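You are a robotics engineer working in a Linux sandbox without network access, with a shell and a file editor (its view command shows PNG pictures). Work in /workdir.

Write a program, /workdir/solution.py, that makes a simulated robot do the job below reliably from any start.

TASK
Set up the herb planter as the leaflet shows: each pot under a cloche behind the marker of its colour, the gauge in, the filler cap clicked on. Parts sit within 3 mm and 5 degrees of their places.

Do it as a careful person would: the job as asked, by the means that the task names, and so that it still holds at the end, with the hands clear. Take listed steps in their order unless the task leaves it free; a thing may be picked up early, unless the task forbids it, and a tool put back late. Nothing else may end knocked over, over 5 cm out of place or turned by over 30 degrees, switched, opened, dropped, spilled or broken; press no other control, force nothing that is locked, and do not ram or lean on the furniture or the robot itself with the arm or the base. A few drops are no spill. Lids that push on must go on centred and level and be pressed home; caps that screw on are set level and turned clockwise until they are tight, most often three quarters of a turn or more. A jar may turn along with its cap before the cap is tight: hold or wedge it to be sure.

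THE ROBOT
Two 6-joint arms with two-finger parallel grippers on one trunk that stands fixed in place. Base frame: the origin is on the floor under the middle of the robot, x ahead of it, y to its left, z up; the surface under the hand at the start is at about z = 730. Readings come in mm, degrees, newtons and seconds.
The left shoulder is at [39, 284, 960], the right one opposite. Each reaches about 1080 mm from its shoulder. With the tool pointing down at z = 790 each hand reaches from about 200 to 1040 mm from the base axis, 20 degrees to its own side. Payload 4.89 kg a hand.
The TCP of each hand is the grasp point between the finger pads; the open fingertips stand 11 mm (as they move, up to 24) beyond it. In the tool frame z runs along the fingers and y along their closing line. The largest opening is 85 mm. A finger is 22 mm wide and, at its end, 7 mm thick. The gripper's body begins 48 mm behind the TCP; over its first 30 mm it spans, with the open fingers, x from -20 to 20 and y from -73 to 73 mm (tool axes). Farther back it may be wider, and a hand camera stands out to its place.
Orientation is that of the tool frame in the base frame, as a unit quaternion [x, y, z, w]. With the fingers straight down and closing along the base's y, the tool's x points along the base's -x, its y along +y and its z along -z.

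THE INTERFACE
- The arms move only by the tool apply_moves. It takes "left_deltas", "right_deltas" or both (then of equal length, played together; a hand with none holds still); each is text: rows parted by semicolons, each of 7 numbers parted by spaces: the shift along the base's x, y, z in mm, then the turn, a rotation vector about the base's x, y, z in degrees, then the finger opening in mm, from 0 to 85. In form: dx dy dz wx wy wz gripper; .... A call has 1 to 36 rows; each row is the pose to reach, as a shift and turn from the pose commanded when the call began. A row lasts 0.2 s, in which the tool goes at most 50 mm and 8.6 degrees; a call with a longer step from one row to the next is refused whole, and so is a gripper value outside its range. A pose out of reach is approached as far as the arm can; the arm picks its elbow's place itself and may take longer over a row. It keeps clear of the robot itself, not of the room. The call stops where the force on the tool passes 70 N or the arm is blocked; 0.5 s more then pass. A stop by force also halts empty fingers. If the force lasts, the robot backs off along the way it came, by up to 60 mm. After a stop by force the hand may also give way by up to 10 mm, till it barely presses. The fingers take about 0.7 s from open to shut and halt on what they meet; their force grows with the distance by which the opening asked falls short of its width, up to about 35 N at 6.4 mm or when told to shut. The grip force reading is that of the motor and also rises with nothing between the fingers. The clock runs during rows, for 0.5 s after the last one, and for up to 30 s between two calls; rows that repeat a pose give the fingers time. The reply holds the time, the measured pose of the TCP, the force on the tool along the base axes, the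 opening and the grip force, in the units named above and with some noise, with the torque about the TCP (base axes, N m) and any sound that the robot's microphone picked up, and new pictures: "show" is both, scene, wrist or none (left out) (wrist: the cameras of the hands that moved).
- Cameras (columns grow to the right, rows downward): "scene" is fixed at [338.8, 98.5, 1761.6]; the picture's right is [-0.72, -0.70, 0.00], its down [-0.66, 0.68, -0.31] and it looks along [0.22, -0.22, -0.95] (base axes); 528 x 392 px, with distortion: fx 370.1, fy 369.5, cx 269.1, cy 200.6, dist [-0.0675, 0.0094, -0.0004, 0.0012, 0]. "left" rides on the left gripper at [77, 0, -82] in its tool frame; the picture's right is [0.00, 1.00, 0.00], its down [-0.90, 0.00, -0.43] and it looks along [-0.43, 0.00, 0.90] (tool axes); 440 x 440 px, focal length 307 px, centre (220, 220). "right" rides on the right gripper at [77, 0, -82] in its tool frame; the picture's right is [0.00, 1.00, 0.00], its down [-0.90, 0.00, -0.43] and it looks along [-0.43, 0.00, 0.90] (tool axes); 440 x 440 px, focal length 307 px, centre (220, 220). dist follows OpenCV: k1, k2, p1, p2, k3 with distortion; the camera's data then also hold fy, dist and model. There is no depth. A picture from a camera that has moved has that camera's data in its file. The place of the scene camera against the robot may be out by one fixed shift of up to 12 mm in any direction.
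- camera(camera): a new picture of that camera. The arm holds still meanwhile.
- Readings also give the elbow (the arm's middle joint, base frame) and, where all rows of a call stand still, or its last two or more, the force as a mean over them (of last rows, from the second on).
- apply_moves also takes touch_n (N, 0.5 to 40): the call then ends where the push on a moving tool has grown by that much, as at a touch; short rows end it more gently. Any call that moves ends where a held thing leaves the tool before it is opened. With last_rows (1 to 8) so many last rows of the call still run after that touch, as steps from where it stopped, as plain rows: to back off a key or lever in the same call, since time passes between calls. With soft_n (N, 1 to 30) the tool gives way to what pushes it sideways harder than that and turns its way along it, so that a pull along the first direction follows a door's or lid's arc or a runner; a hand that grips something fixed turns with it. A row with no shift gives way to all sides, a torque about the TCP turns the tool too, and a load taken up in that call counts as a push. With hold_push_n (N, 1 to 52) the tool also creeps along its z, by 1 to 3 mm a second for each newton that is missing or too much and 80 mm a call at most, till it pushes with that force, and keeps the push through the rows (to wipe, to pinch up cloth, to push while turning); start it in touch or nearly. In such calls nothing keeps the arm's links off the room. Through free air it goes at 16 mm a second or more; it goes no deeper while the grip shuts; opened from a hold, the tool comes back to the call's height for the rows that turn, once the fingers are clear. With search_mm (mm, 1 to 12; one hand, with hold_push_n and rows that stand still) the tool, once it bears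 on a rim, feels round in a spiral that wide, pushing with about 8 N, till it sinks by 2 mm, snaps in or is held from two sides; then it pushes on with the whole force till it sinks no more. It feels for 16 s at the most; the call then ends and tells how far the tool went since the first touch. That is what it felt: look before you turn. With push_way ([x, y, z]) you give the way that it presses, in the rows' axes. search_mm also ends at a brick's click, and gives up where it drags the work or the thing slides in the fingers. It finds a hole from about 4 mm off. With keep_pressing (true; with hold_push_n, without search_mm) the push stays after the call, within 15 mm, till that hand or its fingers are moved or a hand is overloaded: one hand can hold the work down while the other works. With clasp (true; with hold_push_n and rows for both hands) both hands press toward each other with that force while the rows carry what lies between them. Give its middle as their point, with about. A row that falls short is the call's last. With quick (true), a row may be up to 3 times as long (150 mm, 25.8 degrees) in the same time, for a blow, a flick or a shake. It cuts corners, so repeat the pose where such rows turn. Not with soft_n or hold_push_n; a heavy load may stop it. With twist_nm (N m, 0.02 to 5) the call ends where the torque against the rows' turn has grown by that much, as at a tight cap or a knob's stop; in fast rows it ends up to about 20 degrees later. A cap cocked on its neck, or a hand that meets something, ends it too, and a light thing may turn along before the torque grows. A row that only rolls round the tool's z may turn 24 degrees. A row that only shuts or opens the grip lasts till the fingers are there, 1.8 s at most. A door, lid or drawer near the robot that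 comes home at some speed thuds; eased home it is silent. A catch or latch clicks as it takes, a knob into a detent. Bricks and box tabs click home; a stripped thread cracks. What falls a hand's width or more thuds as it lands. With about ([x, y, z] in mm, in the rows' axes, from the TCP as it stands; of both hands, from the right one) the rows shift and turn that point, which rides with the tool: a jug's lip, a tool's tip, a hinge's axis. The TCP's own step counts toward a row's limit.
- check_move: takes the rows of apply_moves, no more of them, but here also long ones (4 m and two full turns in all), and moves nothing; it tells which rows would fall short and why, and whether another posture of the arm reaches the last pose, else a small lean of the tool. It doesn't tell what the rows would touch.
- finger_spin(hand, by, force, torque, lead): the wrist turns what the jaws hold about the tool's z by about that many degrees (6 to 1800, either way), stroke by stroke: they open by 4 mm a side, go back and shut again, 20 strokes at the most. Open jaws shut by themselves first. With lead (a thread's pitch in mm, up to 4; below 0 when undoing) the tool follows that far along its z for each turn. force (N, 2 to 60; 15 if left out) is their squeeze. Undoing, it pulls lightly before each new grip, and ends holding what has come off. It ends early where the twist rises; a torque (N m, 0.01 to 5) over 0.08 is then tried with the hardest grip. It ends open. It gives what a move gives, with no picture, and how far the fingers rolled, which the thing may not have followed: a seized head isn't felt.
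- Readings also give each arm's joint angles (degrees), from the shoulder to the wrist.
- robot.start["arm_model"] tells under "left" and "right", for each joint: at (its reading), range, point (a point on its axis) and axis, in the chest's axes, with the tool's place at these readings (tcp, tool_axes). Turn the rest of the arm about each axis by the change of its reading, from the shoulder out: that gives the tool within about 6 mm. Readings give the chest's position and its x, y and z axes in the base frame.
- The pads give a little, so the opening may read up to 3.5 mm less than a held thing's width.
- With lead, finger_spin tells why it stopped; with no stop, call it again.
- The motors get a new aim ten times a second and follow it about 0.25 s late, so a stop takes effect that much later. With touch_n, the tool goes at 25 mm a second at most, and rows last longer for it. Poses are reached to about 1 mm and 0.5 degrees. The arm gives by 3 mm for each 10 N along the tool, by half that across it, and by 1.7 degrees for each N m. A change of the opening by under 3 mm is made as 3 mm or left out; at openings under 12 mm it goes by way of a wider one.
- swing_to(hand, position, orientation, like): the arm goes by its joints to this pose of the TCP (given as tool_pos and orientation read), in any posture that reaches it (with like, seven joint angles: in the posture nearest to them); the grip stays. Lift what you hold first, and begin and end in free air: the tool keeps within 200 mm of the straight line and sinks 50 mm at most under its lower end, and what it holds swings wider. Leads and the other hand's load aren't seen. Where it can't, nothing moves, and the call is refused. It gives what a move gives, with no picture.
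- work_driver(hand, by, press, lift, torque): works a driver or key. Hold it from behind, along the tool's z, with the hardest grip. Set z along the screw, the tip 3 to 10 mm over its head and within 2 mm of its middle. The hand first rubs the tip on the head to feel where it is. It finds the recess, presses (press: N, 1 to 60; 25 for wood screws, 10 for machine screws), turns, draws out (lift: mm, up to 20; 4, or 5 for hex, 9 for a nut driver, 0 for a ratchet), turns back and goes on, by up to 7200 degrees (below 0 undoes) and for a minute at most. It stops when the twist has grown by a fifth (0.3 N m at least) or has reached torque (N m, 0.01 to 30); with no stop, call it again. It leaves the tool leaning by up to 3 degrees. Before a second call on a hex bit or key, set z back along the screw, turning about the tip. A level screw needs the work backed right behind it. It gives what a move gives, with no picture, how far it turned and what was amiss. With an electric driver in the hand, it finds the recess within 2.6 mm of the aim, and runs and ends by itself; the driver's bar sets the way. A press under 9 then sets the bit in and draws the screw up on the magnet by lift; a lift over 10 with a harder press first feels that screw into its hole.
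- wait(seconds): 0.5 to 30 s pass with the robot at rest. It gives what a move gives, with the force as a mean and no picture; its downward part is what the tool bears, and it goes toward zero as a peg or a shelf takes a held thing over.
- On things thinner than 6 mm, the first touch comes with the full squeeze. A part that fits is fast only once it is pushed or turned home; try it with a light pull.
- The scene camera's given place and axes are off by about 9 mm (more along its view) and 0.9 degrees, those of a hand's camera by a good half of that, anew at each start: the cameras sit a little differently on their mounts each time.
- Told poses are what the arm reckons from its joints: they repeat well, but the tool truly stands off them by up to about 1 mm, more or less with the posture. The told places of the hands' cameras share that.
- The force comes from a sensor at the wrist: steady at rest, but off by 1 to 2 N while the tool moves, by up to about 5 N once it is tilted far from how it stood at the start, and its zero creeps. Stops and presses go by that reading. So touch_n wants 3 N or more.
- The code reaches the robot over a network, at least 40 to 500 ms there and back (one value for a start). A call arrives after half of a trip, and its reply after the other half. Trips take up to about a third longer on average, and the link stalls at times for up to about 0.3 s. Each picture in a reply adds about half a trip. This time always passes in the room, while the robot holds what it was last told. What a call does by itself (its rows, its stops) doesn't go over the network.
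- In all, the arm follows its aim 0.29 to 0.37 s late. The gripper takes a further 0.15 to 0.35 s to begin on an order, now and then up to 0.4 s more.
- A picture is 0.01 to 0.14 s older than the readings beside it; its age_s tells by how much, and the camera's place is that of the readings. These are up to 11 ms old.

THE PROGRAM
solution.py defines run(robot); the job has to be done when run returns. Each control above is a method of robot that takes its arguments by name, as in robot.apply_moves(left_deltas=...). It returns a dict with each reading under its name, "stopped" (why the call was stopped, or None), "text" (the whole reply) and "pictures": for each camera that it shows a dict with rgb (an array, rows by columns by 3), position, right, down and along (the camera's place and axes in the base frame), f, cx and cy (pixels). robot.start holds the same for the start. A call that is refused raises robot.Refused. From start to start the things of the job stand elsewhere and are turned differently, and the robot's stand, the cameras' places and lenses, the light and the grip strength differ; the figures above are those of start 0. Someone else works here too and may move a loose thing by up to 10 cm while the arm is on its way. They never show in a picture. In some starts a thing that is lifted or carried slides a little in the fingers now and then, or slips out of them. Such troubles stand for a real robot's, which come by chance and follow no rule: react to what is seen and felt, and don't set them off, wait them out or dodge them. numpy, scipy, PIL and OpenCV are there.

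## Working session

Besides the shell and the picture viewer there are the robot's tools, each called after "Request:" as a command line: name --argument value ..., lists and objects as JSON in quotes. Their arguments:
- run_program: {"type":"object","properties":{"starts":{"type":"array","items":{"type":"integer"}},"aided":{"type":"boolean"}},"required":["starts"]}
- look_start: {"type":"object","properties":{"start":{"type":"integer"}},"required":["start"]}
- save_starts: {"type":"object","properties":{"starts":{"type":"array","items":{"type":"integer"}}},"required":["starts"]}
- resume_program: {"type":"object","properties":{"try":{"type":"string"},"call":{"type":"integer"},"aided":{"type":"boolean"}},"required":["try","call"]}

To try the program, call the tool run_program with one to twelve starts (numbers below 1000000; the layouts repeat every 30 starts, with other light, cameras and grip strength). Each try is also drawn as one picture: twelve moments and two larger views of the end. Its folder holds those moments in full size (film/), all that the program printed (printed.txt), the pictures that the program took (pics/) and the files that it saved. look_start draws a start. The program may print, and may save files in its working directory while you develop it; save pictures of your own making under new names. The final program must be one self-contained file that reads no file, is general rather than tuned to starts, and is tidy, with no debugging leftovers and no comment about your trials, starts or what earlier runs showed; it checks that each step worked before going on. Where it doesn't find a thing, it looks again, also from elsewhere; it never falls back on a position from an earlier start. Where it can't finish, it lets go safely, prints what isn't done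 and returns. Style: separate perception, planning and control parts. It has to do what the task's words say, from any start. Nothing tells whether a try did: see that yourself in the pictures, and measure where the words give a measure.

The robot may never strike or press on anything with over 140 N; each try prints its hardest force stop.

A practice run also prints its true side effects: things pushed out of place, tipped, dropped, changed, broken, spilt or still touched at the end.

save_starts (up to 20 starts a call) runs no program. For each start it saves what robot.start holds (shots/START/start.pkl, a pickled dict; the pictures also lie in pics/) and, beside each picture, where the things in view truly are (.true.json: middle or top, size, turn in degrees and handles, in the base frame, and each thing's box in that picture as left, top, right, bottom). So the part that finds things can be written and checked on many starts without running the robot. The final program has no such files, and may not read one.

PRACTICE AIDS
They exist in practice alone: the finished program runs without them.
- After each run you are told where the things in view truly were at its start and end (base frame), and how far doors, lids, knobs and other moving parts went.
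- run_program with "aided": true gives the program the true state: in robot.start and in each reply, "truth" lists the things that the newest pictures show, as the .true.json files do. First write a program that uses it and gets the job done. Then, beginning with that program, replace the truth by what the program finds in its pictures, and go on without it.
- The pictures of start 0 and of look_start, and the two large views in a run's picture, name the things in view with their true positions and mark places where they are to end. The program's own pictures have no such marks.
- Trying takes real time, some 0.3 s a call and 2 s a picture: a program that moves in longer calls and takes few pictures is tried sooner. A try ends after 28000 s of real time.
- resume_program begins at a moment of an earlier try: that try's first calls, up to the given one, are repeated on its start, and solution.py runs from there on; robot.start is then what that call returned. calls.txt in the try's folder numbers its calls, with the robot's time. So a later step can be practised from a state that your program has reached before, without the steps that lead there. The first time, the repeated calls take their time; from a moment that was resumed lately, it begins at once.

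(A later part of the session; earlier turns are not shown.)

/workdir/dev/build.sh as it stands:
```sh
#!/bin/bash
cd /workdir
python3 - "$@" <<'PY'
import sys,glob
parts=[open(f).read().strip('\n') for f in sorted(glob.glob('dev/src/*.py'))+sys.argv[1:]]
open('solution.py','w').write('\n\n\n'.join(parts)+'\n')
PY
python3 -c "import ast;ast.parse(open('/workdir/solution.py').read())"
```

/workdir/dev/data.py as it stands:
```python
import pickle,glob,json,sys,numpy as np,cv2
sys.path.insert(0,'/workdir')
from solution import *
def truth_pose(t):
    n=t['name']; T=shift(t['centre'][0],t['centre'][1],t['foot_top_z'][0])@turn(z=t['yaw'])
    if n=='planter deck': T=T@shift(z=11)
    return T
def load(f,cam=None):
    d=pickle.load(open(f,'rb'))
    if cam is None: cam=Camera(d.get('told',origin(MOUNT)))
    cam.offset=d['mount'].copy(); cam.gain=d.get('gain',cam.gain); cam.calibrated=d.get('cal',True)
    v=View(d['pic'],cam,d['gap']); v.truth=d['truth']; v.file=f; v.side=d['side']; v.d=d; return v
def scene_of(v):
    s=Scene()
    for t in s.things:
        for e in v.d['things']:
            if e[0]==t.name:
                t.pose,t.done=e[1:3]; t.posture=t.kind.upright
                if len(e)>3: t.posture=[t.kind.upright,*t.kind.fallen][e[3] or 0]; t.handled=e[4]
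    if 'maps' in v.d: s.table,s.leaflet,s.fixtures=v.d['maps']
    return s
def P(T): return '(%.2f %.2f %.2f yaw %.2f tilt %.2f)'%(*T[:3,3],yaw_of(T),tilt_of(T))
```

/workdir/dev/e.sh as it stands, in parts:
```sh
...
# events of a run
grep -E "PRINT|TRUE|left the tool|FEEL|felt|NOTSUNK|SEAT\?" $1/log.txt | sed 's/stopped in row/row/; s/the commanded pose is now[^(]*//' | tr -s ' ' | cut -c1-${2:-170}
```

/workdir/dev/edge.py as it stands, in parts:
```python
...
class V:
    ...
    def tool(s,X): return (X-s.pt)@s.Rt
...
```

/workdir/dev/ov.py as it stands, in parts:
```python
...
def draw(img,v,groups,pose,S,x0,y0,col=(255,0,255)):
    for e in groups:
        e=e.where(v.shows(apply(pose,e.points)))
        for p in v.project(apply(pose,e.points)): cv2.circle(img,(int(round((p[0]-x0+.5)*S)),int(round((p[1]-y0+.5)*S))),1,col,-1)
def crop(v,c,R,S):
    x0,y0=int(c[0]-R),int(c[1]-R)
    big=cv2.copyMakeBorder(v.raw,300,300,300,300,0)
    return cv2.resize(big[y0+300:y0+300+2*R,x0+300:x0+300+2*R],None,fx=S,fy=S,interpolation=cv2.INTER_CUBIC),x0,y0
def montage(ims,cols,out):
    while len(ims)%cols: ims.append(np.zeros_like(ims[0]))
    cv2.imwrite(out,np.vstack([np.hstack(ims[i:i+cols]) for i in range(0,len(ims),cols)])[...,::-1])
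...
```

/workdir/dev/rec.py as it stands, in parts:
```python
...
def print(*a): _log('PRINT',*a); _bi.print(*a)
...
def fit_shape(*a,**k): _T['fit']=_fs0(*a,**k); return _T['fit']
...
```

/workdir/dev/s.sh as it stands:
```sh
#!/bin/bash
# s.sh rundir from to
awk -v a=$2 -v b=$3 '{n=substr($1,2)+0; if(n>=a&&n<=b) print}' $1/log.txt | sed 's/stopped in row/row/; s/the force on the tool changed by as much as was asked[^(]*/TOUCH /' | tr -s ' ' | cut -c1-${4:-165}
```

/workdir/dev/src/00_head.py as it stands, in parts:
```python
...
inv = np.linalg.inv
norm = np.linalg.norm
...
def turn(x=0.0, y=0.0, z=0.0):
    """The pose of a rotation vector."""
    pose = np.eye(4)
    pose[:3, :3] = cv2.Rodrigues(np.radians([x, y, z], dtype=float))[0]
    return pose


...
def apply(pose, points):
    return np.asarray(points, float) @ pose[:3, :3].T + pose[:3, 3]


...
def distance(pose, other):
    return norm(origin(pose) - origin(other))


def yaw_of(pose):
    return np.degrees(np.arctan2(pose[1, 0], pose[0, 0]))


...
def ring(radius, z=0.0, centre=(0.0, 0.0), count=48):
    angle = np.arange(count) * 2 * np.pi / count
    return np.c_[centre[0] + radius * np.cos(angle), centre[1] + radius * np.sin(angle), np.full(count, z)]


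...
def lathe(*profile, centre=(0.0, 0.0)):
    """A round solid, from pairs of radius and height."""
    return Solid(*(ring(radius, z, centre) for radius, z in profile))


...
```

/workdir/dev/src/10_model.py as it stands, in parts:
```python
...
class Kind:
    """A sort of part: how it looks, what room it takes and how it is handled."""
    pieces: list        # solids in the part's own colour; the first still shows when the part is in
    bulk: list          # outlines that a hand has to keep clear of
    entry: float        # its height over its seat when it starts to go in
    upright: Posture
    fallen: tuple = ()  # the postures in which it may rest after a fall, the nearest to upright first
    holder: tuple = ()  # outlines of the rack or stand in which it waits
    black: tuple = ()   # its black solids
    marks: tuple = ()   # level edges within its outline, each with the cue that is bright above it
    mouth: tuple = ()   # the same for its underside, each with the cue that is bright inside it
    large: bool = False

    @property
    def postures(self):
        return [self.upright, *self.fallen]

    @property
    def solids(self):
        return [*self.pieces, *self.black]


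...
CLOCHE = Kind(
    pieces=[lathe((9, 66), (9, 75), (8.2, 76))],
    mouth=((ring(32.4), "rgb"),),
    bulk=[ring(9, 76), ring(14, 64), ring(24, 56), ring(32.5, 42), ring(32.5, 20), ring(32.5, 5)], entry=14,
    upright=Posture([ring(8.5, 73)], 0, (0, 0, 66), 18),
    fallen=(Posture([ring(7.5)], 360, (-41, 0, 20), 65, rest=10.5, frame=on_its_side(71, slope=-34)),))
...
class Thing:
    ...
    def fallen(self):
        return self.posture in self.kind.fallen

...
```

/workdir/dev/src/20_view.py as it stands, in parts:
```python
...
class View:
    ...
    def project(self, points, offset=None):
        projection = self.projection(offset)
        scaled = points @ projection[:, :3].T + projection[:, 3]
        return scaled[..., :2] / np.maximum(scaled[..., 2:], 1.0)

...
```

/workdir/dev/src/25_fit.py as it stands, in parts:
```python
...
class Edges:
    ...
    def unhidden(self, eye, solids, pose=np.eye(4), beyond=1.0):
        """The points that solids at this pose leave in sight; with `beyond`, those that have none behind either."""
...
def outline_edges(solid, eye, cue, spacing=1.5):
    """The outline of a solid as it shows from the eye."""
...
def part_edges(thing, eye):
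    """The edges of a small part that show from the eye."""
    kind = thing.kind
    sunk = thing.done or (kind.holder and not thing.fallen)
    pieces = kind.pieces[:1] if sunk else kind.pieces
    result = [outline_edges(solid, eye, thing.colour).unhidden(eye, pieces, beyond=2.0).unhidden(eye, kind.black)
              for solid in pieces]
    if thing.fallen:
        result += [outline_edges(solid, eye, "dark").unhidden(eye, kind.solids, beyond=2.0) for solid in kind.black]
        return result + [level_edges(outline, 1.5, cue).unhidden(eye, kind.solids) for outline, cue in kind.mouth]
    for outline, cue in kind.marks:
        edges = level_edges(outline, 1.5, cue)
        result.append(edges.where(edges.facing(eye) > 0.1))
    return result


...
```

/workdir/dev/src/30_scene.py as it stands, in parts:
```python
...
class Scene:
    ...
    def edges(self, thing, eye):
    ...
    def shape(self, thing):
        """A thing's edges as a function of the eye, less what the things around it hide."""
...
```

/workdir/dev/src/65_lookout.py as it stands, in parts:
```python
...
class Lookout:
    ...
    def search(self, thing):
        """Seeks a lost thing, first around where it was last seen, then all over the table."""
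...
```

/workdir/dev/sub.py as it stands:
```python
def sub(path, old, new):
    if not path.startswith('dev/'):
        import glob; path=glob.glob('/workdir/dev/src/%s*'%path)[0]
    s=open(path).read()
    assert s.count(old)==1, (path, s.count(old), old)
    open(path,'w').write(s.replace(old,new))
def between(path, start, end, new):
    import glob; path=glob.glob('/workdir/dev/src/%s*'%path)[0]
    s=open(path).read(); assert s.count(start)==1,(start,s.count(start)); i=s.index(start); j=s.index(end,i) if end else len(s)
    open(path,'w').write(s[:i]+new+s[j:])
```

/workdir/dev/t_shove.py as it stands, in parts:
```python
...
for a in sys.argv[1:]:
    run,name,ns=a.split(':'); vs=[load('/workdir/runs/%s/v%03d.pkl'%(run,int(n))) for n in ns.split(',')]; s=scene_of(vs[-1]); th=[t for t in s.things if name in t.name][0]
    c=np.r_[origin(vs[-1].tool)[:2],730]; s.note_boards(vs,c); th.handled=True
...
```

```bash
cd /workdir && sed -n 300,318p runs/023_start54/calls.txt | cut -c1-260; grep -h -B8 "shut to" runs/0{19,20,21,22,23}_*/log.txt | grep -E "STOP|shut to" | sed 's/stopped in row/row/; s/the force on the tool changed by as much as was asked[^(]*/TOUCH /' | tr -s ' '| cut -c1-150; echo; echo "successful flat grips:"; grep -h -B3 "bias the .* marker.*ttilt 90" runs/0{19,20,21,22,23}_*/log.txt | grep -E "STOP|bias|look" | sed 's/stopped in row/row/; s/the force on the tool changed by as much as was asked[^(]*/TOUCH /' | tr -s ' '| cut -c1-170
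```

```text
300 579.4 s apply_moves
301 580.8 s apply_moves
302 582.1 s apply_moves
303 585.6 s apply_moves
304 589.7 s apply_moves
305 591.0 s apply_moves
306 592.4 s apply_moves
307 593.7 s apply_moves
308 596.4 s apply_moves
309 599.4 s apply_moves
310 605.7 s apply_moves
311 608.2 s apply_moves
312 609.5 s apply_moves
313 613.5 s apply_moves
314 615.4 s apply_moves
315 622.1 s apply_moves
316 623.5 s apply_moves
317 631.2 s apply_moves
318 633.5 s apply_moves
[557 1072s] STOP row 7 (left hand): TOUCH (776.3 82.5 759.2 yaw -2.4 tilt 0.3) [0.6 0.6 1.7] gap 58.1
[562 1079s] PRINT the blue marker: the fingers shut to 0 mm
[572 1094s] STOP row 6 (left hand): TOUCH (776.8 76.4 759.1 yaw 0.5 tilt 0.2) [0.1 0.2 1.6] gap 58.5
[577 1102s] PRINT the blue marker: the fingers shut to 0 mm
[732 1357s] STOP row 7 (left hand): TOUCH (778.3 66.0 759.0 yaw 0.7 tilt 0.4) [0. 0.6 1.2] gap 58.5
[737 1364s] PRINT the blue marker: the fingers shut to 0 mm
[747 1379s] STOP row 6 (left hand): TOUCH (777.3 65.6 759.0 yaw 1.1 tilt 0.4) [0.7 1.1 1.3] gap 58.5
[752 1387s] PRINT the blue marker: the fingers shut to 0 mm
[762 1402s] STOP row 7 (left hand): TOUCH (776.9 64.5 758.7 yaw 1.1 tilt 0.2) [0.6 0.7 0.8] gap 58.5
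[767 1410s] PRINT the blue marker: the fingers shut to 0 mm
[777 1424s] STOP row 6 (left hand): TOUCH (777.8 65.9 759.3 yaw 0.7 tilt 0.3) [0.8 1.1 1.6] gap 58.5
[782 1432s] PRINT the blue marker: the fingers shut to 0 mm
[790 1445s] STOP row 6 (left hand): TOUCH (777.9 65.4 759.0 yaw 1.0 tilt 0.1) [0.6 0.5 0.8] gap 58.5
[795 1453s] PRINT the blue marker: the fingers shut to 0 mm
[805 1468s] STOP row 6 (left hand): TOUCH (777.2 64.7 758.6 yaw 0.6 tilt 0.4) [0.7 0.2 0.7] gap 58.5
[810 1476s] PRINT the blue marker: the fingers shut to 0 mm
[36 62s] PRINT the trough: the fingers shut to 0 mm
[304 590s] STOP row 16 (left hand): TOUCH (622.2 125.3 759.3 yaw -114.2 tilt 0.1) [-0.3 0.5 0.6] gap 57.9
[315 622s] STOP row 28 (left hand): TOUCH (595.4 137.3 763.6 yaw -29.8 tilt 0.2) [-0.2 0.7 1.2] gap 0.0
[317 631s] PRINT the red marker: the fingers shut to 0 mm

successful flat grips:
[322 571s] STOP row 15 (left hand): TOUCH (710.0 63.0 749.2 yaw -111.3 tilt 0.2) [0.4 0.1 1.8] gap 58.5
[327 576s] look v083 left (709.8 63.9 753.2 yaw -111.1 tilt 0.3) gap 33.9
[327 576s] bias the red marker change [-0. -1.4 -0.8] [-0.5 0. 0. ] 0.98/59/0.1 GRASP err [-0.5 -0.7 -0.3] ttilt 90 tilt 90
[420 780s] STOP row 16 (right hand): TOUCH (641.3 -131.1 748.7 yaw -53.5 tilt 0.4) [0.4 0.2 0.5] gap 58.5
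[425 786s] look v100 right (640.9 -130.8 752.8 yaw -53.9 tilt 0.0) gap 33.9
[425 786s] bias the yellow marker change [ 0. -1.2 1. ] [ 0.5 -0. -0. ] 0.98/60/0.1 GRASP err [ 0. 0.1 -0.6] ttilt 90 tilt 90
[532 1017s] STOP row 14 (right hand): TOUCH (512.7 -272.0 748.9 yaw -0.3 tilt 0.3) [-0.5 0.5 -0.2] gap 58.1
[537 1022s] look v122 right (511.7 -271.3 753.4 yaw -0.9 tilt 0.3) gap 33.9
[537 1022s] bias the blue marker change [ 0.2 -1.7 -1.3] [-0.6 -0. -0. ] 1.00/60/0.1 GRASP err [-1.3 -0.1 -0.5] ttilt 90 tilt 90
[291 566s] STOP row 15 (left hand): TOUCH (590.4 51.4 759.5 yaw -89.9 tilt 0.1) [-0.7 1.4 0.3] gap 58.3
[296 572s] look v071 left (589.3 51.1 763.4 yaw -89.4 tilt 0.1) gap 34.0
[296 572s] bias the red marker change [-0. -1.3 -0.4] [-0.4 0. 0. ] 0.95/57/0.1 GRASP err [ 0.5 -1.5 -0.5] ttilt 90 tilt 90
[400 813s] STOP row 16 (right hand): TOUCH (755.8 -107.0 749.3 yaw -5.2 tilt 0.2) [-0.3 -0.3 1.4] gap 58.3
[405 819s] look v096 right (755.9 -106.6 753.4 yaw -5.2 tilt 0.5) gap 34.0
[405 819s] bias the yellow marker change [-0. -0.7 0.6] [ 0.4 0. -0. ] 1.00/61/0.1 GRASP err [ 0.2 0.1 -0.4] ttilt 90 tilt 90
[512 1063s] STOP row 14 (right hand): TOUCH (408.1 -267.6 749.4 yaw -0.3 tilt 0.6) [-0.1 0.5 1. ] gap 58.3
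[517 1069s] look v118 right (407.3 -267.3 753.1 yaw 0.2 tilt 0.1) gap 34.0
[517 1069s] bias the blue marker change [-0.1 -1.3 0.7] [ 0.5 0. -0. ] 1.00/61/0.1 GRASP err [ 0.2 -0.3 0.1] ttilt 90 tilt 90
[334 638s] STOP row 13 (left hand): TOUCH (615.8 22.6 752.2 yaw -122.2 tilt 27.8) [-0.1 -0.2 1.8] gap 58.5
[339 644s] look v080 left (615.6 22.6 756.7 yaw -122.2 tilt 28.0) gap 33.8
[339 644s] bias the yellow marker change [-0. -0.2 1.1] [ 0.7 -0. -0. ] 1.00/69/0.1 GRASP err [ 0.1 -0.8 -0.7] ttilt 90 tilt 90
[379 810s] STOP row 16 (left hand): TOUCH (655.3 75.1 749.2 yaw -19.3 tilt 0.3) [-0.5 0.3 0.5] gap 58.4
[384 817s] look v089 left (654.9 75.1 753.5 yaw -19.3 tilt 0.2) gap 34.0
[384 817s] bias the blue marker change [-0.1 -1. 2.3] [ 0.5 -0. 0. ] 0.98/60/0.1 GRASP err [-1.5 0.4 -0.9] ttilt 90 tilt 90
[403 812s] STOP row 14 (right hand): TOUCH (557.1 -19.8 752.1 yaw -129.9 tilt 21.0) [-0.1 -0.3 2.4] gap 58.3
[408 818s] look v102 right (557.1 -18.5 756.2 yaw -130.0 tilt 21.0) gap 33.9
[408 818s] bias the yellow marker change [-0.1 -0.5 1.5] [ 0.5 0. -0.1] 1.00/64/0.1 GRASP err [-0.1 0.1 -0.7] ttilt 90 tilt 90
[331 669s] STOP row 17 (left hand): TOUCH (728.9 90.8 758.9 yaw -66.4 tilt 0.2) [-0.5 0.1 0.3] gap 58.2
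[336 676s] look v080 left (728.1 90.0 763.1 yaw -65.9 tilt 0.5) gap 33.9
[336 676s] bias the red marker change [-0.1 -0.9 0.4] [ 0.4 0. -0. ] 0.90/55/0.1 GRASP err [ 0.8 -0.2 0.8] ttilt 90 tilt 90
[434 888s] STOP row 16 (left hand): TOUCH (656.2 88.4 759.1 yaw 50.9 tilt 0.4) [-0.6 0.4 0.4] gap 57.9
[439 894s] look v102 left (655.5 88.6 762.9 yaw 50.9 tilt 0.1) gap 33.9
[439 894s] bias the yellow marker change [-0. -1.4 -0.8] [-0.5 0. 0. ] 1.00/60/0.1 GRASP err [1.4 0.1 1. ] ttilt 90 tilt 90
```

```bash
cd /workdir && python3 dev/ov.py runs/023_start54 /tmp/a.png 110 2 3 "74:red marker" "75:red marker" "78:red marker"
```

```text
(no output)
```

View /tmp/a.png

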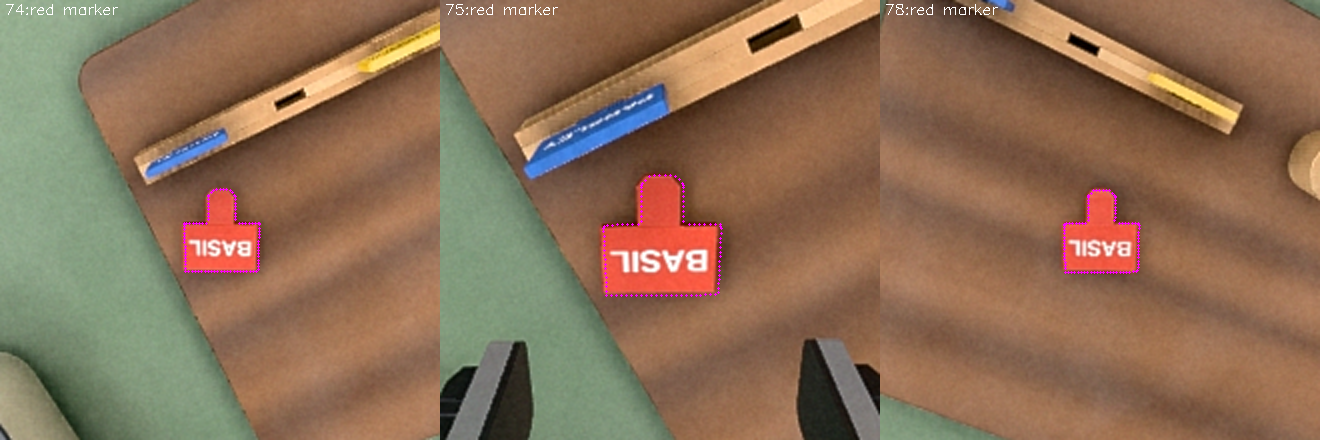

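```bash
cd /workdir && bash dev/s.sh runs/023_start47 92 150 190 | grep -v "fit cloche\|fit the .* pot\|marker\|gauge\|cap"; echo; bash dev/s.sh runs/023_start48 495 560 190 | grep -v "fit cloche . p0\|fit the .* pot\|marker\|gauge\|cap" | head -40
```

```text
[92 178s] STOP row 6 (right hand): the held thing left the tool; the commanded pose is now the measured one (734.3 -49.2 801.5 yaw 0.8 tilt 0.4) [1.1 0.4 0.3] gap 0.0
[92 178s] PRINT the deck: it slipped out of the fingers
[98 188s] look v032 right (734.1 -7.2 969.7 yaw -18.5 tilt 0.2) gap 85.3
[100 192s] look v033 right (733.5 -7.1 970.4 yaw 81.2 tilt 0.1) gap 85.3
[100 192s] SEAT? the deck [32, 33] [0. 0. 0.] [ 0. -0. -0.] 0.00/0/8.0 err [-285.2 -14.6 41.5] yaw -91.0
[100 192s] fit the deck p0 [33, 32] (734.0 -7.6 750.3 yaw 0.8 tilt 0.2) 1.00/498/0.1 err [-0. 0.4 -0.2] yaw -0.2
[100 192s] fit the deck p0 [33, 32] (658.0 -8.7 750.2 yaw 0.9 tilt 0.1) 0.64/266/0.1 err [-76. -0.7 -0.3] yaw -0.1
[100 192s] fit the deck p0 [32, 33] (810.0 -6.4 750.0 yaw 0.8 tilt 0.2) 0.52/268/0.1 err [76. 1.6 -0.5] yaw -0.2
[100 192s] fit the deck p0 [33, 32] (704.2 -6.0 751.3 yaw 179.9 tilt 0.2) 0.21/89/0.3 err [-29.8 1.9 0.8] yaw 178.9
[100 192s] fit the deck p0 [33, 32] (733.1 -9.4 772.5 yaw 0.9 tilt 1.0) 0.45/203/0.2 err [-0.8 -1.5 22. ] yaw -0.1
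[100 192s] fit the deck p0 [33, 32] (705.5 2.2 783.0 yaw 175.4 tilt 0.6) 0.31/123/0.2 err [-28.5 10.2 32.5] yaw 174.4
[100 192s] fit the deck p0 [33, 32] (661.4 -11.5 784.9 yaw 0.9 tilt 0.2) 0.30/112/0.3 err [-72.6 -3.5 34.4] yaw -0.1
[100 192s] fit the deck p0 [32, 33] (804.2 -10.2 779.7 yaw -1.0 tilt 0.4) 0.25/114/0.2 err [70.2 -2.2 29.2] yaw -2.0
[102 199s] look v034 right (734.7 -49.3 929.8 yaw 1.3 tilt 0.2) gap 85.3
[102 199s] fit the deck p0 [34] (733.9 -7.5 750.6 yaw 0.8 tilt 0.2) 1.00/242/0.1 err [-0.1 0.5 0.1] yaw -0.2
[104 201s] look v035 right (734.7 -50.0 832.4 yaw 0.9 tilt 0.5) gap 36.5
[104 201s] fit the deck p0 [34, 35] (734.0 -7.6 750.5 yaw 0.9 tilt 0.2) 1.00/399/0.1 err [-0.1 0.4 0. ] yaw -0.1
[112 214s] look v036 right (733.8 -49.9 777.5 yaw 1.0 tilt 0.4) gap 36.5
[112 214s] fit the deck p0 [36] (733.9 -8.0 750.6 yaw 0.9 tilt 0.3) 0.93/112/0.1 err [-0.1 -0. 0.1] yaw -0.1
[114 217s] look v037 right (734.0 -49.8 776.5 yaw 1.0 tilt 0.3) gap 11.9
[114 217s] learn the deck change [-0. 0.1 0.3] [-0.1 -0.1 0.2] 0.86/89/0.1 GRASP err [ 0.3 -0.2 0.1] yaw -0.1 tilt 0
[118 226s] look v038 right (521.5 -112.1 924.8 yaw -90.0 tilt 0.3) gap 11.9
[118 226s] held the deck change [-0.1 -0.1 0.1] [-0. 0.1 0. ] 0.84/87/0.1 GRASP err [-0.5 -0.7 -0.5] yaw -0.1 tilt 0
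[118 226s] fit the trough p0 [38] (450.7 -21.5 730.0 yaw -89.9 tilt 0.0) 1.00/66/0.2 err [ 0.7 1.5 -0. ] yaw 0.1
[124 238s] STOP row 5 (right hand): TOUCH (408.1 -21.6 825.3 yaw -89.9 tilt 0.5) [ 0.4 0.3 -1.5] gap 11.9
[124 238s] FEEL from (408.1 -21.6 825.3 yaw -89.9 tilt 0.5)
[125 250s] felt [-8.7 -4.5 -3.1] [ 1.76 -0.77 5.82] time: 250.3 left_tool_pos: [420.2, 570.2, 1020.2] left_orientation: [0.001, 1.0, 0.0, -0.003] left_contact_force: [-0.1, -0.3, 0.4] left_m
[125 250s] NOTSUNK the deck [ 6.4 -9.1 4.8] F [ 1.76 -0.77 5.82]
[128 255s] look v039 right (523.3 -110.6 925.0 yaw -89.9 tilt 0.3) gap 11.9
[128 255s] held the deck change [-0. -0.2 -4.8] [-0. 0.1 0. ] 0.87/96/0.1 GRASP err [-0.1 -0.3 -0.3] yaw 0.0 tilt 0
[128 255s] fit the trough p0 [39] (446.7 -26.2 730.0 yaw -91.3 tilt 0.0) 0.30/20/0.5 err [ 5.7 0.8 -0. ] yaw -0.3
[128 255s] fit the trough p0 [39] (440.0 -119.5 730.0 yaw -91.2 tilt 0.0) 0.65/34/8.0 err [ -1. -92.5 0. ] yaw -0.2
[128 255s] fit the trough p0 [39] (440.7 -87.5 730.0 yaw -91.2 tilt 0.0) 0.67/34/8.0 err [ -0.3 -60.5 0. ] yaw -0.2
[128 255s] fit the trough p0 [39] (441.4 -55.5 730.0 yaw -91.2 tilt 0.0) 0.53/34/8.0 err [ 0.4 -28.5 -0. ] yaw -0.2
[128 255s] fit the trough p0 [39] (442.0 -26.0 730.0 yaw -91.3 tilt 0.0) 0.94/61/0.2 err [ 1. 1. -0.] yaw -0.3
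[130 257s] look v040 right (513.8 -116.7 930.2 yaw -91.5 tilt 0.5) gap 11.9
[130 257s] held the deck change [ 0. -0.2 -4.8] [-0. 0. 0.] 0.89/98/0.1 GRASP err [-0.8 -0.5 -0. ] yaw -0.5 tilt 0
[130 257s] fit the trough p0 [40] (441.7 -26.3 730.0 yaw -91.3 tilt 0.0) 1.00/67/0.2 err [ 0.7 0.7 -0. ] yaw -0.3
[136 269s] STOP row 8 (right hand): TOUCH (399.0 -24.5 827.3 yaw -90.9 tilt 0.3) [ 1.8 -0.1 -0.6] gap 11.9
[137 271s] STOP row 8 (right hand): TOUCH (399.0 -25.2 824.3 yaw -91.1 tilt 0.5) [ 1.4 0.2 -0.4] gap 11.9
[137 271s] sunk the deck [ 0.4 -0.6 2. ] F [ 1.4 0.2 -0.4]
[143 281s] look v041 right (398.9 -24.4 929.3 yaw -91.1 tilt 0.5) gap 85.3
[143 281s] TRUE planter trough [441.0, -27.0, 759.0] yaw -91.0 tilt 0
[145 283s] look v042 right (475.0 -26.3 930.1 yaw -91.1 tilt 0.5) gap 85.3
[145 283s] seat the deck [41, 42] [ 0.6 -1. -0.6] [-0. 0.1 0.1] 1.00/453/0.1 err [-0.2 0.1 -0.1] yaw -0.1
[149 294s] look v043 left (440.1 -27.3 941.9 yaw -134.6 tilt 0.3) gap 85.3

[498 1021s] look v127 right (439.7 -679.7 1069.6 yaw -0.2 tilt 0.3) gap 85.1
[500 1025s] look v128 right (740.5 -680.0 1069.8 yaw 0.1 tilt 11.8) gap 85.1
[502 1029s] look v129 right (719.9 -400.0 1070.3 yaw 0.1 tilt 11.8) gap 85.1
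[504 1033s] look v130 right (439.8 -400.0 1069.8 yaw 0.0 tilt 0.5) gap 85.1
[504 1033s] fit cloche 2 p1 [129, 128] (751.6 -559.7 790.2 yaw -171.0 tilt 124.0) 0.76/280/0.2 err [-0.3 -0.6 -0. ] ttilt 124
[504 1033s] fit cloche 2 p1 [129, 128] (733.0 -446.0 790.2 yaw 9.8 tilt 124.0) 0.27/86/0.2 err [-8.6 50.9 -0. ] ttilt 124
[504 1033s] fit cloche 2 p1 [128, 129] (878.0 -655.8 790.2 yaw 95.7 tilt 124.0) 0.36/121/0.3 err [19.3 2.4 -9. ]
[504 1033s] fit cloche 2 p1 [128, 129] (999.3 -645.0 790.2 yaw -84.5 tilt 124.0) 0.08/23/0.8 err [77.9 6.9 -9. ]
[504 1033s] fit cloche 2 p1 [123, 126] (612.6 11.9 790.2 yaw -122.3 tilt 124.0) 0.36/119/0.4 err [ 75.9 -46.3 -61. ]
[504 1033s] fit cloche 2 p1 [123, 126] (516.4 76.3 790.2 yaw 51.5 tilt 124.0) 0.50/84/0.3 err [ 31. -18.3 -61. ]
[504 1033s] fit cloche 2 p1 [123, 126] (611.5 122.5 790.2 yaw -118.5 tilt 124.0) 0.26/97/0.6 err [ 73.8 62.5 -61. ]
[504 1033s] fit cloche 2 p1 [123, 126] (511.8 183.7 790.2 yaw 57.2 tilt 124.0) 0.13/29/0.4 err [ 28.3 91.6 -61. ]
[504 1033s] fit cloche 2 p1 [129, 128] (755.5 -564.2 780.2 yaw -171.4 tilt 124.0) 0.54/199/0.2 err [ 3.8 -5.1 -10. ] ttilt 124
[504 1033s] fit cloche 2 p1 [129, 128] (736.2 -448.0 780.2 yaw 10.0 tilt 124.0) 0.24/87/0.3 err [ -5.3 49. -10. ] ttilt 124
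[504 1033s] fit cloche 2 p1 [128, 129] (887.0 -655.0 780.2 yaw 91.3 tilt 124.0) 0.43/149/0.3 err [ 28.5 0.7 -19. ]
[504 1033s] fit cloche 2 p1 [128, 129] (1008.2 -649.8 780.2 yaw -86.0 tilt 124.0) 0.10/33/0.7 err [ 86.8 3. -19. ]
[504 1033s] fit cloche 2 p1 [123, 126] (631.0 14.1 780.2 yaw -121.8 tilt 124.0) 0.33/120/0.4 err [ 94.2 -44.2 -71. ]
[504 1033s] fit cloche 2 p1 [123, 126] (525.5 75.3 790.2 yaw 43.1 tilt 124.0) 0.51/105/0.3 err [ 37. -22.7 -61. ]
[504 1033s] fit cloche 2 p1 [123, 126] (533.2 107.2 780.2 yaw 148.9 tilt 124.0) 0.38/93/0.3 err [ 39.5 59.1 -71. ]
[504 1033s] fit cloche 2 p1 [123, 126] (598.9 202.3 780.2 yaw -38.8 tilt 124.0) 0.14/32/0.5 err [ 69.2 102.7 -71. ]
[504 1033s] fit cloche 2 p1 [123, 126] (498.5 82.7 842.2 yaw 133.9 tilt 124.0) 0.44/125/0.2 err [11.2 29.6 -9.1]
[504 1033s] fit cloche 2 p1 [123, 126] (588.6 165.5 842.2 yaw -52.3 tilt 124.0) 0.23/46/0.7 err [53.7 71.2 -9.1]
[506 1045s] look v131 right (748.9 -542.2 929.7 yaw -81.1 tilt 0.2) gap 85.1
[506 1045s] fit cloche 2 p1 [131] (751.8 -559.1 790.2 yaw -170.7 tilt 124.0) 0.90/167/0.2 err [-0.3 -0. -0. ] ttilt 124
[508 1048s] look v132 right (748.7 -541.3 843.8 yaw -80.5 tilt 0.2) gap 85.1
[508 1048s] fit cloche 2 p1 [131, 132] (751.8 -559.1 790.2 yaw -170.9 tilt 124.0) 0.83/306/0.1 err [-0.2 -0. -0. ] ttilt 124
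[517 1064s] look v133 right (748.8 -540.7 787.7 yaw -81.1 tilt 0.1) gap 64.4
[517 1064s] bias cloche 2 change [-0. -0.5 0. ] [ 0.6 -0. -0. ] 0.69/94/0.1 GRASP err [ 0.1 -0.1 -0.3] ttilt 124 tilt 124
[518 1067s] HANDOVER right cloche 2
[522 1077s] look v134 right (669.5 -17.1 930.8 yaw -90.4 tilt 61.9) gap 64.1
[522 1077s] held cloche 2 change [-0.2 -4. 2.3] [0.2 0. 0. ] 0.40/63/0.1 GRASP err [ 0.7 -8.2 5.3] ttilt 68 tilt 62
[527 1092s] STOP row 22 (left hand): TOUCH (669.9 61.8 963.0 yaw -0.2 tilt 61.7) [-0.4 -0.8 0.8] gap 30.4
[529 1100s] PRINT cloche 2: a finger of the other hand met something
[537 1121s] STOP row 17 (right hand): TOUCH (748.6 -540.3 799.7 yaw -80.8 tilt 0.4) [-0.2 1.2 0.3] gap 64.1
[543 1131s] look v135 right (751.3 -558.8 969.6 yaw -61.3 tilt 0.1) gap 85.1
[545 1137s] look v136 right (751.9 -558.5 969.9 yaw 38.7 tilt 0.3) gap 85.1
[545 1137s] SEAT? cloche 2 [135, 136] [0. 0. 0.] [ 0. -0. 0.] 0.00/0/8.0 err [ -0. -75.5 -0. ]
[545 1137s] fit cloche 2 p1 [136, 135] (890.1 -663.5 790.2 yaw 87.7 tilt 124.0) 0.31/91/0.2 err [31.6 -9.8 -9. ]
[545 1137s] fit cloche 2 p1 [136, 135] (1002.2 -671.1 790.2 yaw -94.8 tilt 124.0) 0.27/26/0.5 err [ 80.8 -13.4 -9. ]
[545 1137s] fit cloche 2 p1 [135, 136] (755.6 -559.6 790.2 yaw -168.8 tilt 124.0) 0.70/259/0.1 err [0.4 0.3 1. ] ttilt 123
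```

```bash
cd /workdir && python3 - <<'E'
import sys; sys.path.insert(0,'dev')
from sub import *
sub('10','''    black: tuple = ()   # its black solids
''','''    black: tuple = ()   # its black solids
    clear: tuple = ()   # its transparent solids
''')
sub('10','''    mouth=((ring(32.4), "rgb"),),
''','''    clear=(lathe((32.5, 0), *((32.5 * np.cos(a), 38 + 28 * np.sin(a)) for a in np.radians(range(0, 90, 10)))),),
''')
sub('25','''        result += [outline_edges(solid, eye, "dark").unhidden(eye, kind.solids, beyond=2.0) for solid in kind.black]
''','''        result += [outline_edges(solid, eye, cue).unhidden(eye, kind.solids, beyond=2.0)
                   for solids, cue in ((kind.black, "dark"), (kind.clear, "rgb")) for solid in solids]
''')
E
dev/build.sh; cat > /tmp/t.py <<'E'
import sys; sys.path.insert(0,'/workdir/dev')
from ov import *
ims=[]
for run,n,name in [('023_start19',128,'cloche 2'),('023_start19',132,'cloche 2'),('023_start48',132,'cloche 2'),('023_start48',133,'cloche 2'),('023_start48',134,'cloche 2'),('023_start48',131,'cloche 2')]:
    v=load('/workdir/runs/%s/v%03d.pkl'%(run,n)); s=scene_of(v); th=[t for t in s.things if name in t.name][0]
    held=v.d['hold'] and v.d['hold'][0]==th.name
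    pose=v.tool@inv(v.d['hold'][1]) if held else th.pose
    c=v.project(apply(pose,(0,0,35))); R=int(14500/norm(v.eye-apply(pose,(0,0,35)))); 
    img,x0,y0=crop(v,c,R,5); draw(img,v,s.edges(th,apply(inv(pose),v.eye)),pose,5,x0,y0); ims.append(cv2.resize(img,(520,520),interpolation=cv2.INTER_AREA))
montage(ims,3,'/tmp/a.png')
E
python3 /tmp/t.py
```

```text
(no output)
```

View /tmp/a.png

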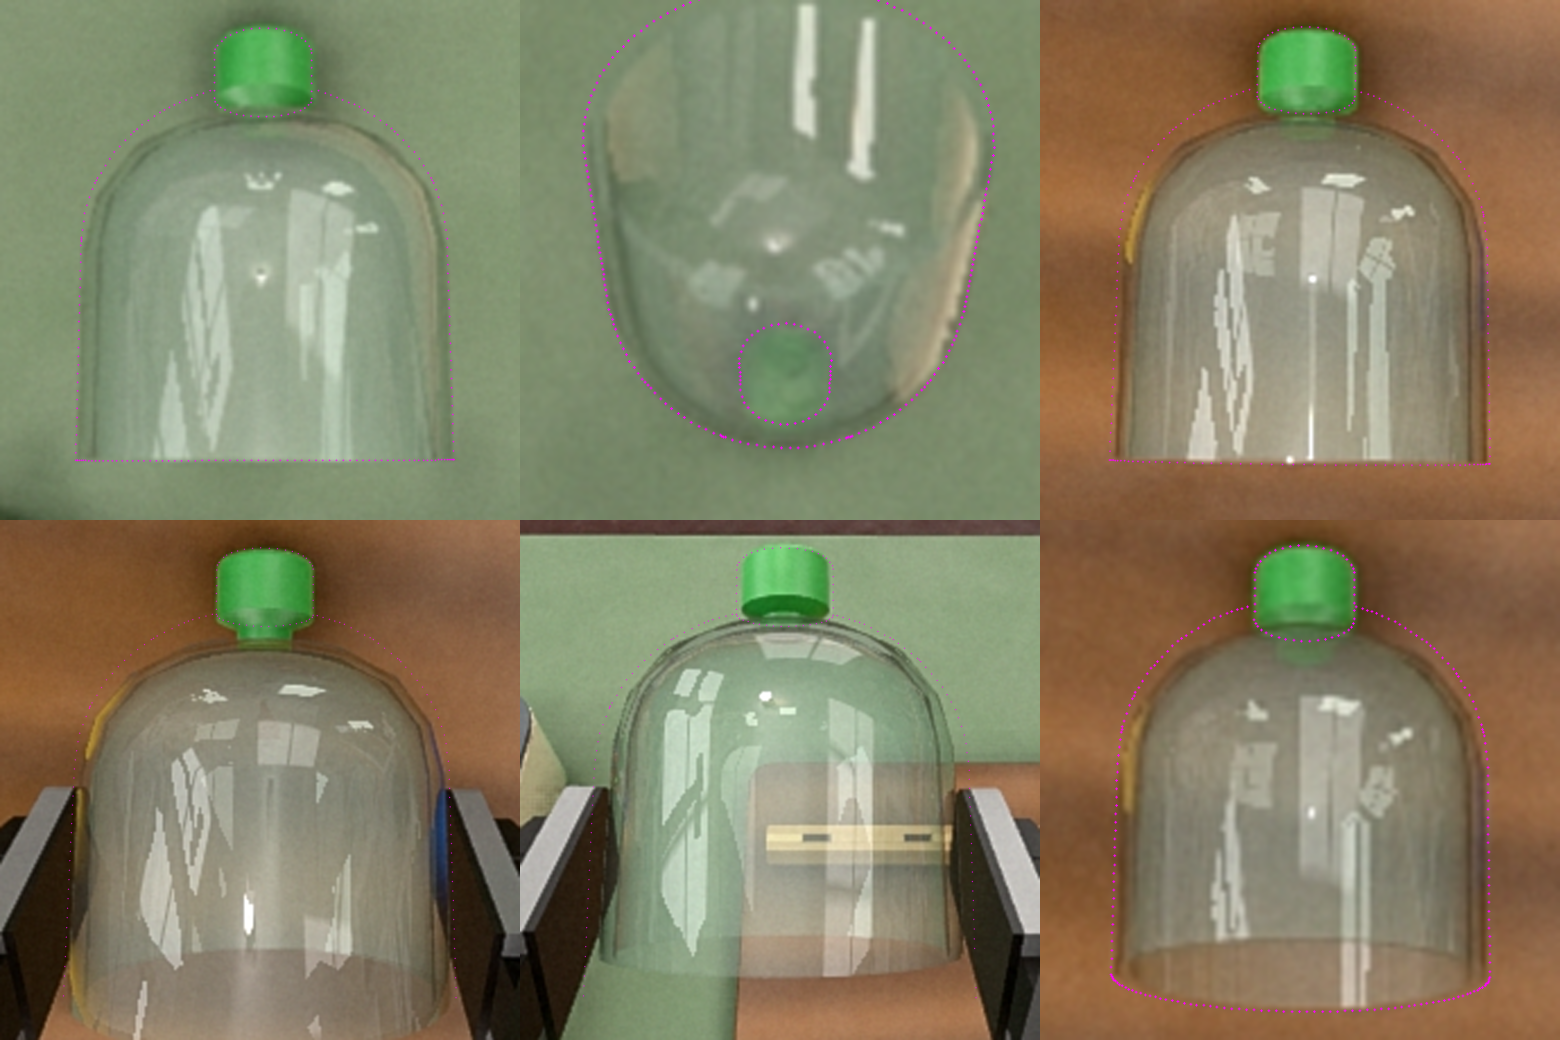

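```bash
cd /workdir && cat > dev/t_glass.py <<'E'
import sys,re; sys.path.insert(0,'/workdir/dev')
from ov import *
cases={}
for f in sorted(glob.glob('/workdir/runs/*/log.txt')):
    for l in open(f):
        m=re.search(r'fit (cloche \d) p1 \[([\d, ]+)\] \((\S+) (\S+) (\S+) yaw (\S+) tilt 124.0\) (\S+?)/(\d+)/\S+ err \[\s*(\S+)\s+(\S+)\s+(\S+?)\s*\] ttilt 12',l)
        if m and norm([float(m[k]) for k in (9,10,11)])<2 and float(m[7])>0.4:
            fr=CLOCHE.fallen[0].frame; p=turn(z=float(m[6])-yaw_of(fr))@fr; p[:3,3]=[float(m[k]) for k in (3,4,5)]
            for n in m[2].split(','): cases.setdefault((f[:-8],int(n)),(m[1],p))
keys=[k for k in cases if not(k[0].endswith('023_start19') and k[1]>141)]
V={k:load('%s/v%03d.pkl'%k) for k in keys}; print(len(keys))
def shares():
    out=[]
    for k in keys:
        v=V[k]; s=scene_of(v); th=[t for t in s.things if t.name==cases[k][0]][0]; th.pose,th.posture,th.handled=cases[k][1],CLOCHE.fallen[0],True
        f=fit_shape(s.shape(th),[v],th.pose,(8,8,.01,.01,.01,5),8,inv(th.posture.frame)); out.append((f.share,f.sought,distance(f.pose,th.pose)))
    return np.array(out)
def show(tag):
    a=shares(); a=a[a[:,1]>25]; print(tag,len(a),'share pct',np.percentile(a[:,0],[0,10,25,50]).round(2),'move',np.percentile(a[:,2],[50,90,100]).round(1),flush=True)
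CLOCHE.clear=(); CLOCHE.mouth=((ring(32.4),'rgb'),); show('old'); CLOCHE.mouth=()
for r,z0,top in [(32.3,36,61),(32.3,34,61),(32.3,36,60),(32.3,38,60),(32.0,36,61),(31.6,36,60.5),(31.2,36,60)]:
    CLOCHE.clear=(lathe((r,0),*((r*np.cos(a),z0+(top-z0)*np.sin(a)) for a in np.radians(range(0,90,10)))),); show((r,z0,top))
E
python3 dev/t_glass.py
```

```text
90
old 89 share pct [0.35 0.53 0.63 0.71] move [0.1 0.6 2. ]
(32.3, 36, 61) 89 share pct [0.47 0.66 0.72 0.81] move [0.3 0.9 6.5]
(32.3, 34, 61) 89 share pct [0.49 0.66 0.71 0.8 ] move [0.4 0.8 4.6]
(32.3, 36, 60) 89 share pct [0.47 0.64 0.69 0.78] move [0.4 0.8 5.1]
(32.3, 38, 60) 89 share pct [0.46 0.6  0.65 0.75] move [0.3 0.8 5.5]
(32.0, 36, 61) 89 share pct [0.56 0.74 0.81 0.84] move [0.3 1.  6.5]
(31.6, 36, 60.5) 89 share pct [0.48 0.64 0.73 0.78] move [0.6 1.4 6. ]
(31.2, 36, 60) 89 share pct [0.5  0.6  0.71 0.74] move [1.1 1.9 5.3]
```

```bash
cd /workdir && python3 - <<'E'
import re
s=open('dev/t_glass.py').read()
s=s[:s.index("CLOCHE.clear=(); ")]+'''
for r,z0,top in [(32.0,35,61.5),(32.0,35,60.7),(31.9,36,61.5),(32.0,34,62)]:
    CLOCHE.clear=(lathe((r,0),*((r*np.cos(a),z0+(top-z0)*np.sin(a)) for a in np.radians(range(0,90,10)))),); show((r,z0,top))
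a=shares()
for k,x in zip(keys,a):
    if x[0]<0.68 or x[2]>1.5: print(k[0][-11:],k[1],x.round(2),V[k].d['hold'] is not None)
'''
open('dev/t_glass.py','w').write(s)
E
python3 dev/t_glass.py
```

```text
90
(32.0, 35, 61.5) 89 share pct [0.54 0.75 0.82 0.86] move [0.3 0.9 6.9]
(32.0, 35, 60.7) 89 share pct [0.52 0.72 0.78 0.82] move [0.4 0.8 5.9]
(31.9, 36, 61.5) 89 share pct [0.51 0.76 0.81 0.85] move [0.3 1.1 7.1]
(32.0, 34, 62) 89 share pct [0.52 0.74 0.8  0.84] move [0.3 0.9 3.7]
/017_start3 322 [  0.52 218.     1.  ] False
/017_start3 325 [  0.58 216.     0.58] False
021_start30 121 [  0.82 202.     2.07] False
023_start19 130 [  0.53 144.     3.67] False
023_start19 132 [  0.66 244.     0.84] False
023_start19 133 [  0.73 244.     1.73] False
023_start19 137 [  0.54 237.     1.85] False
023_start19 136 [  0.72 244.     1.52] False
023_start19 139 [  0.74 244.     1.71] False
023_start54 134 [  0.79 114.     1.92] False
```

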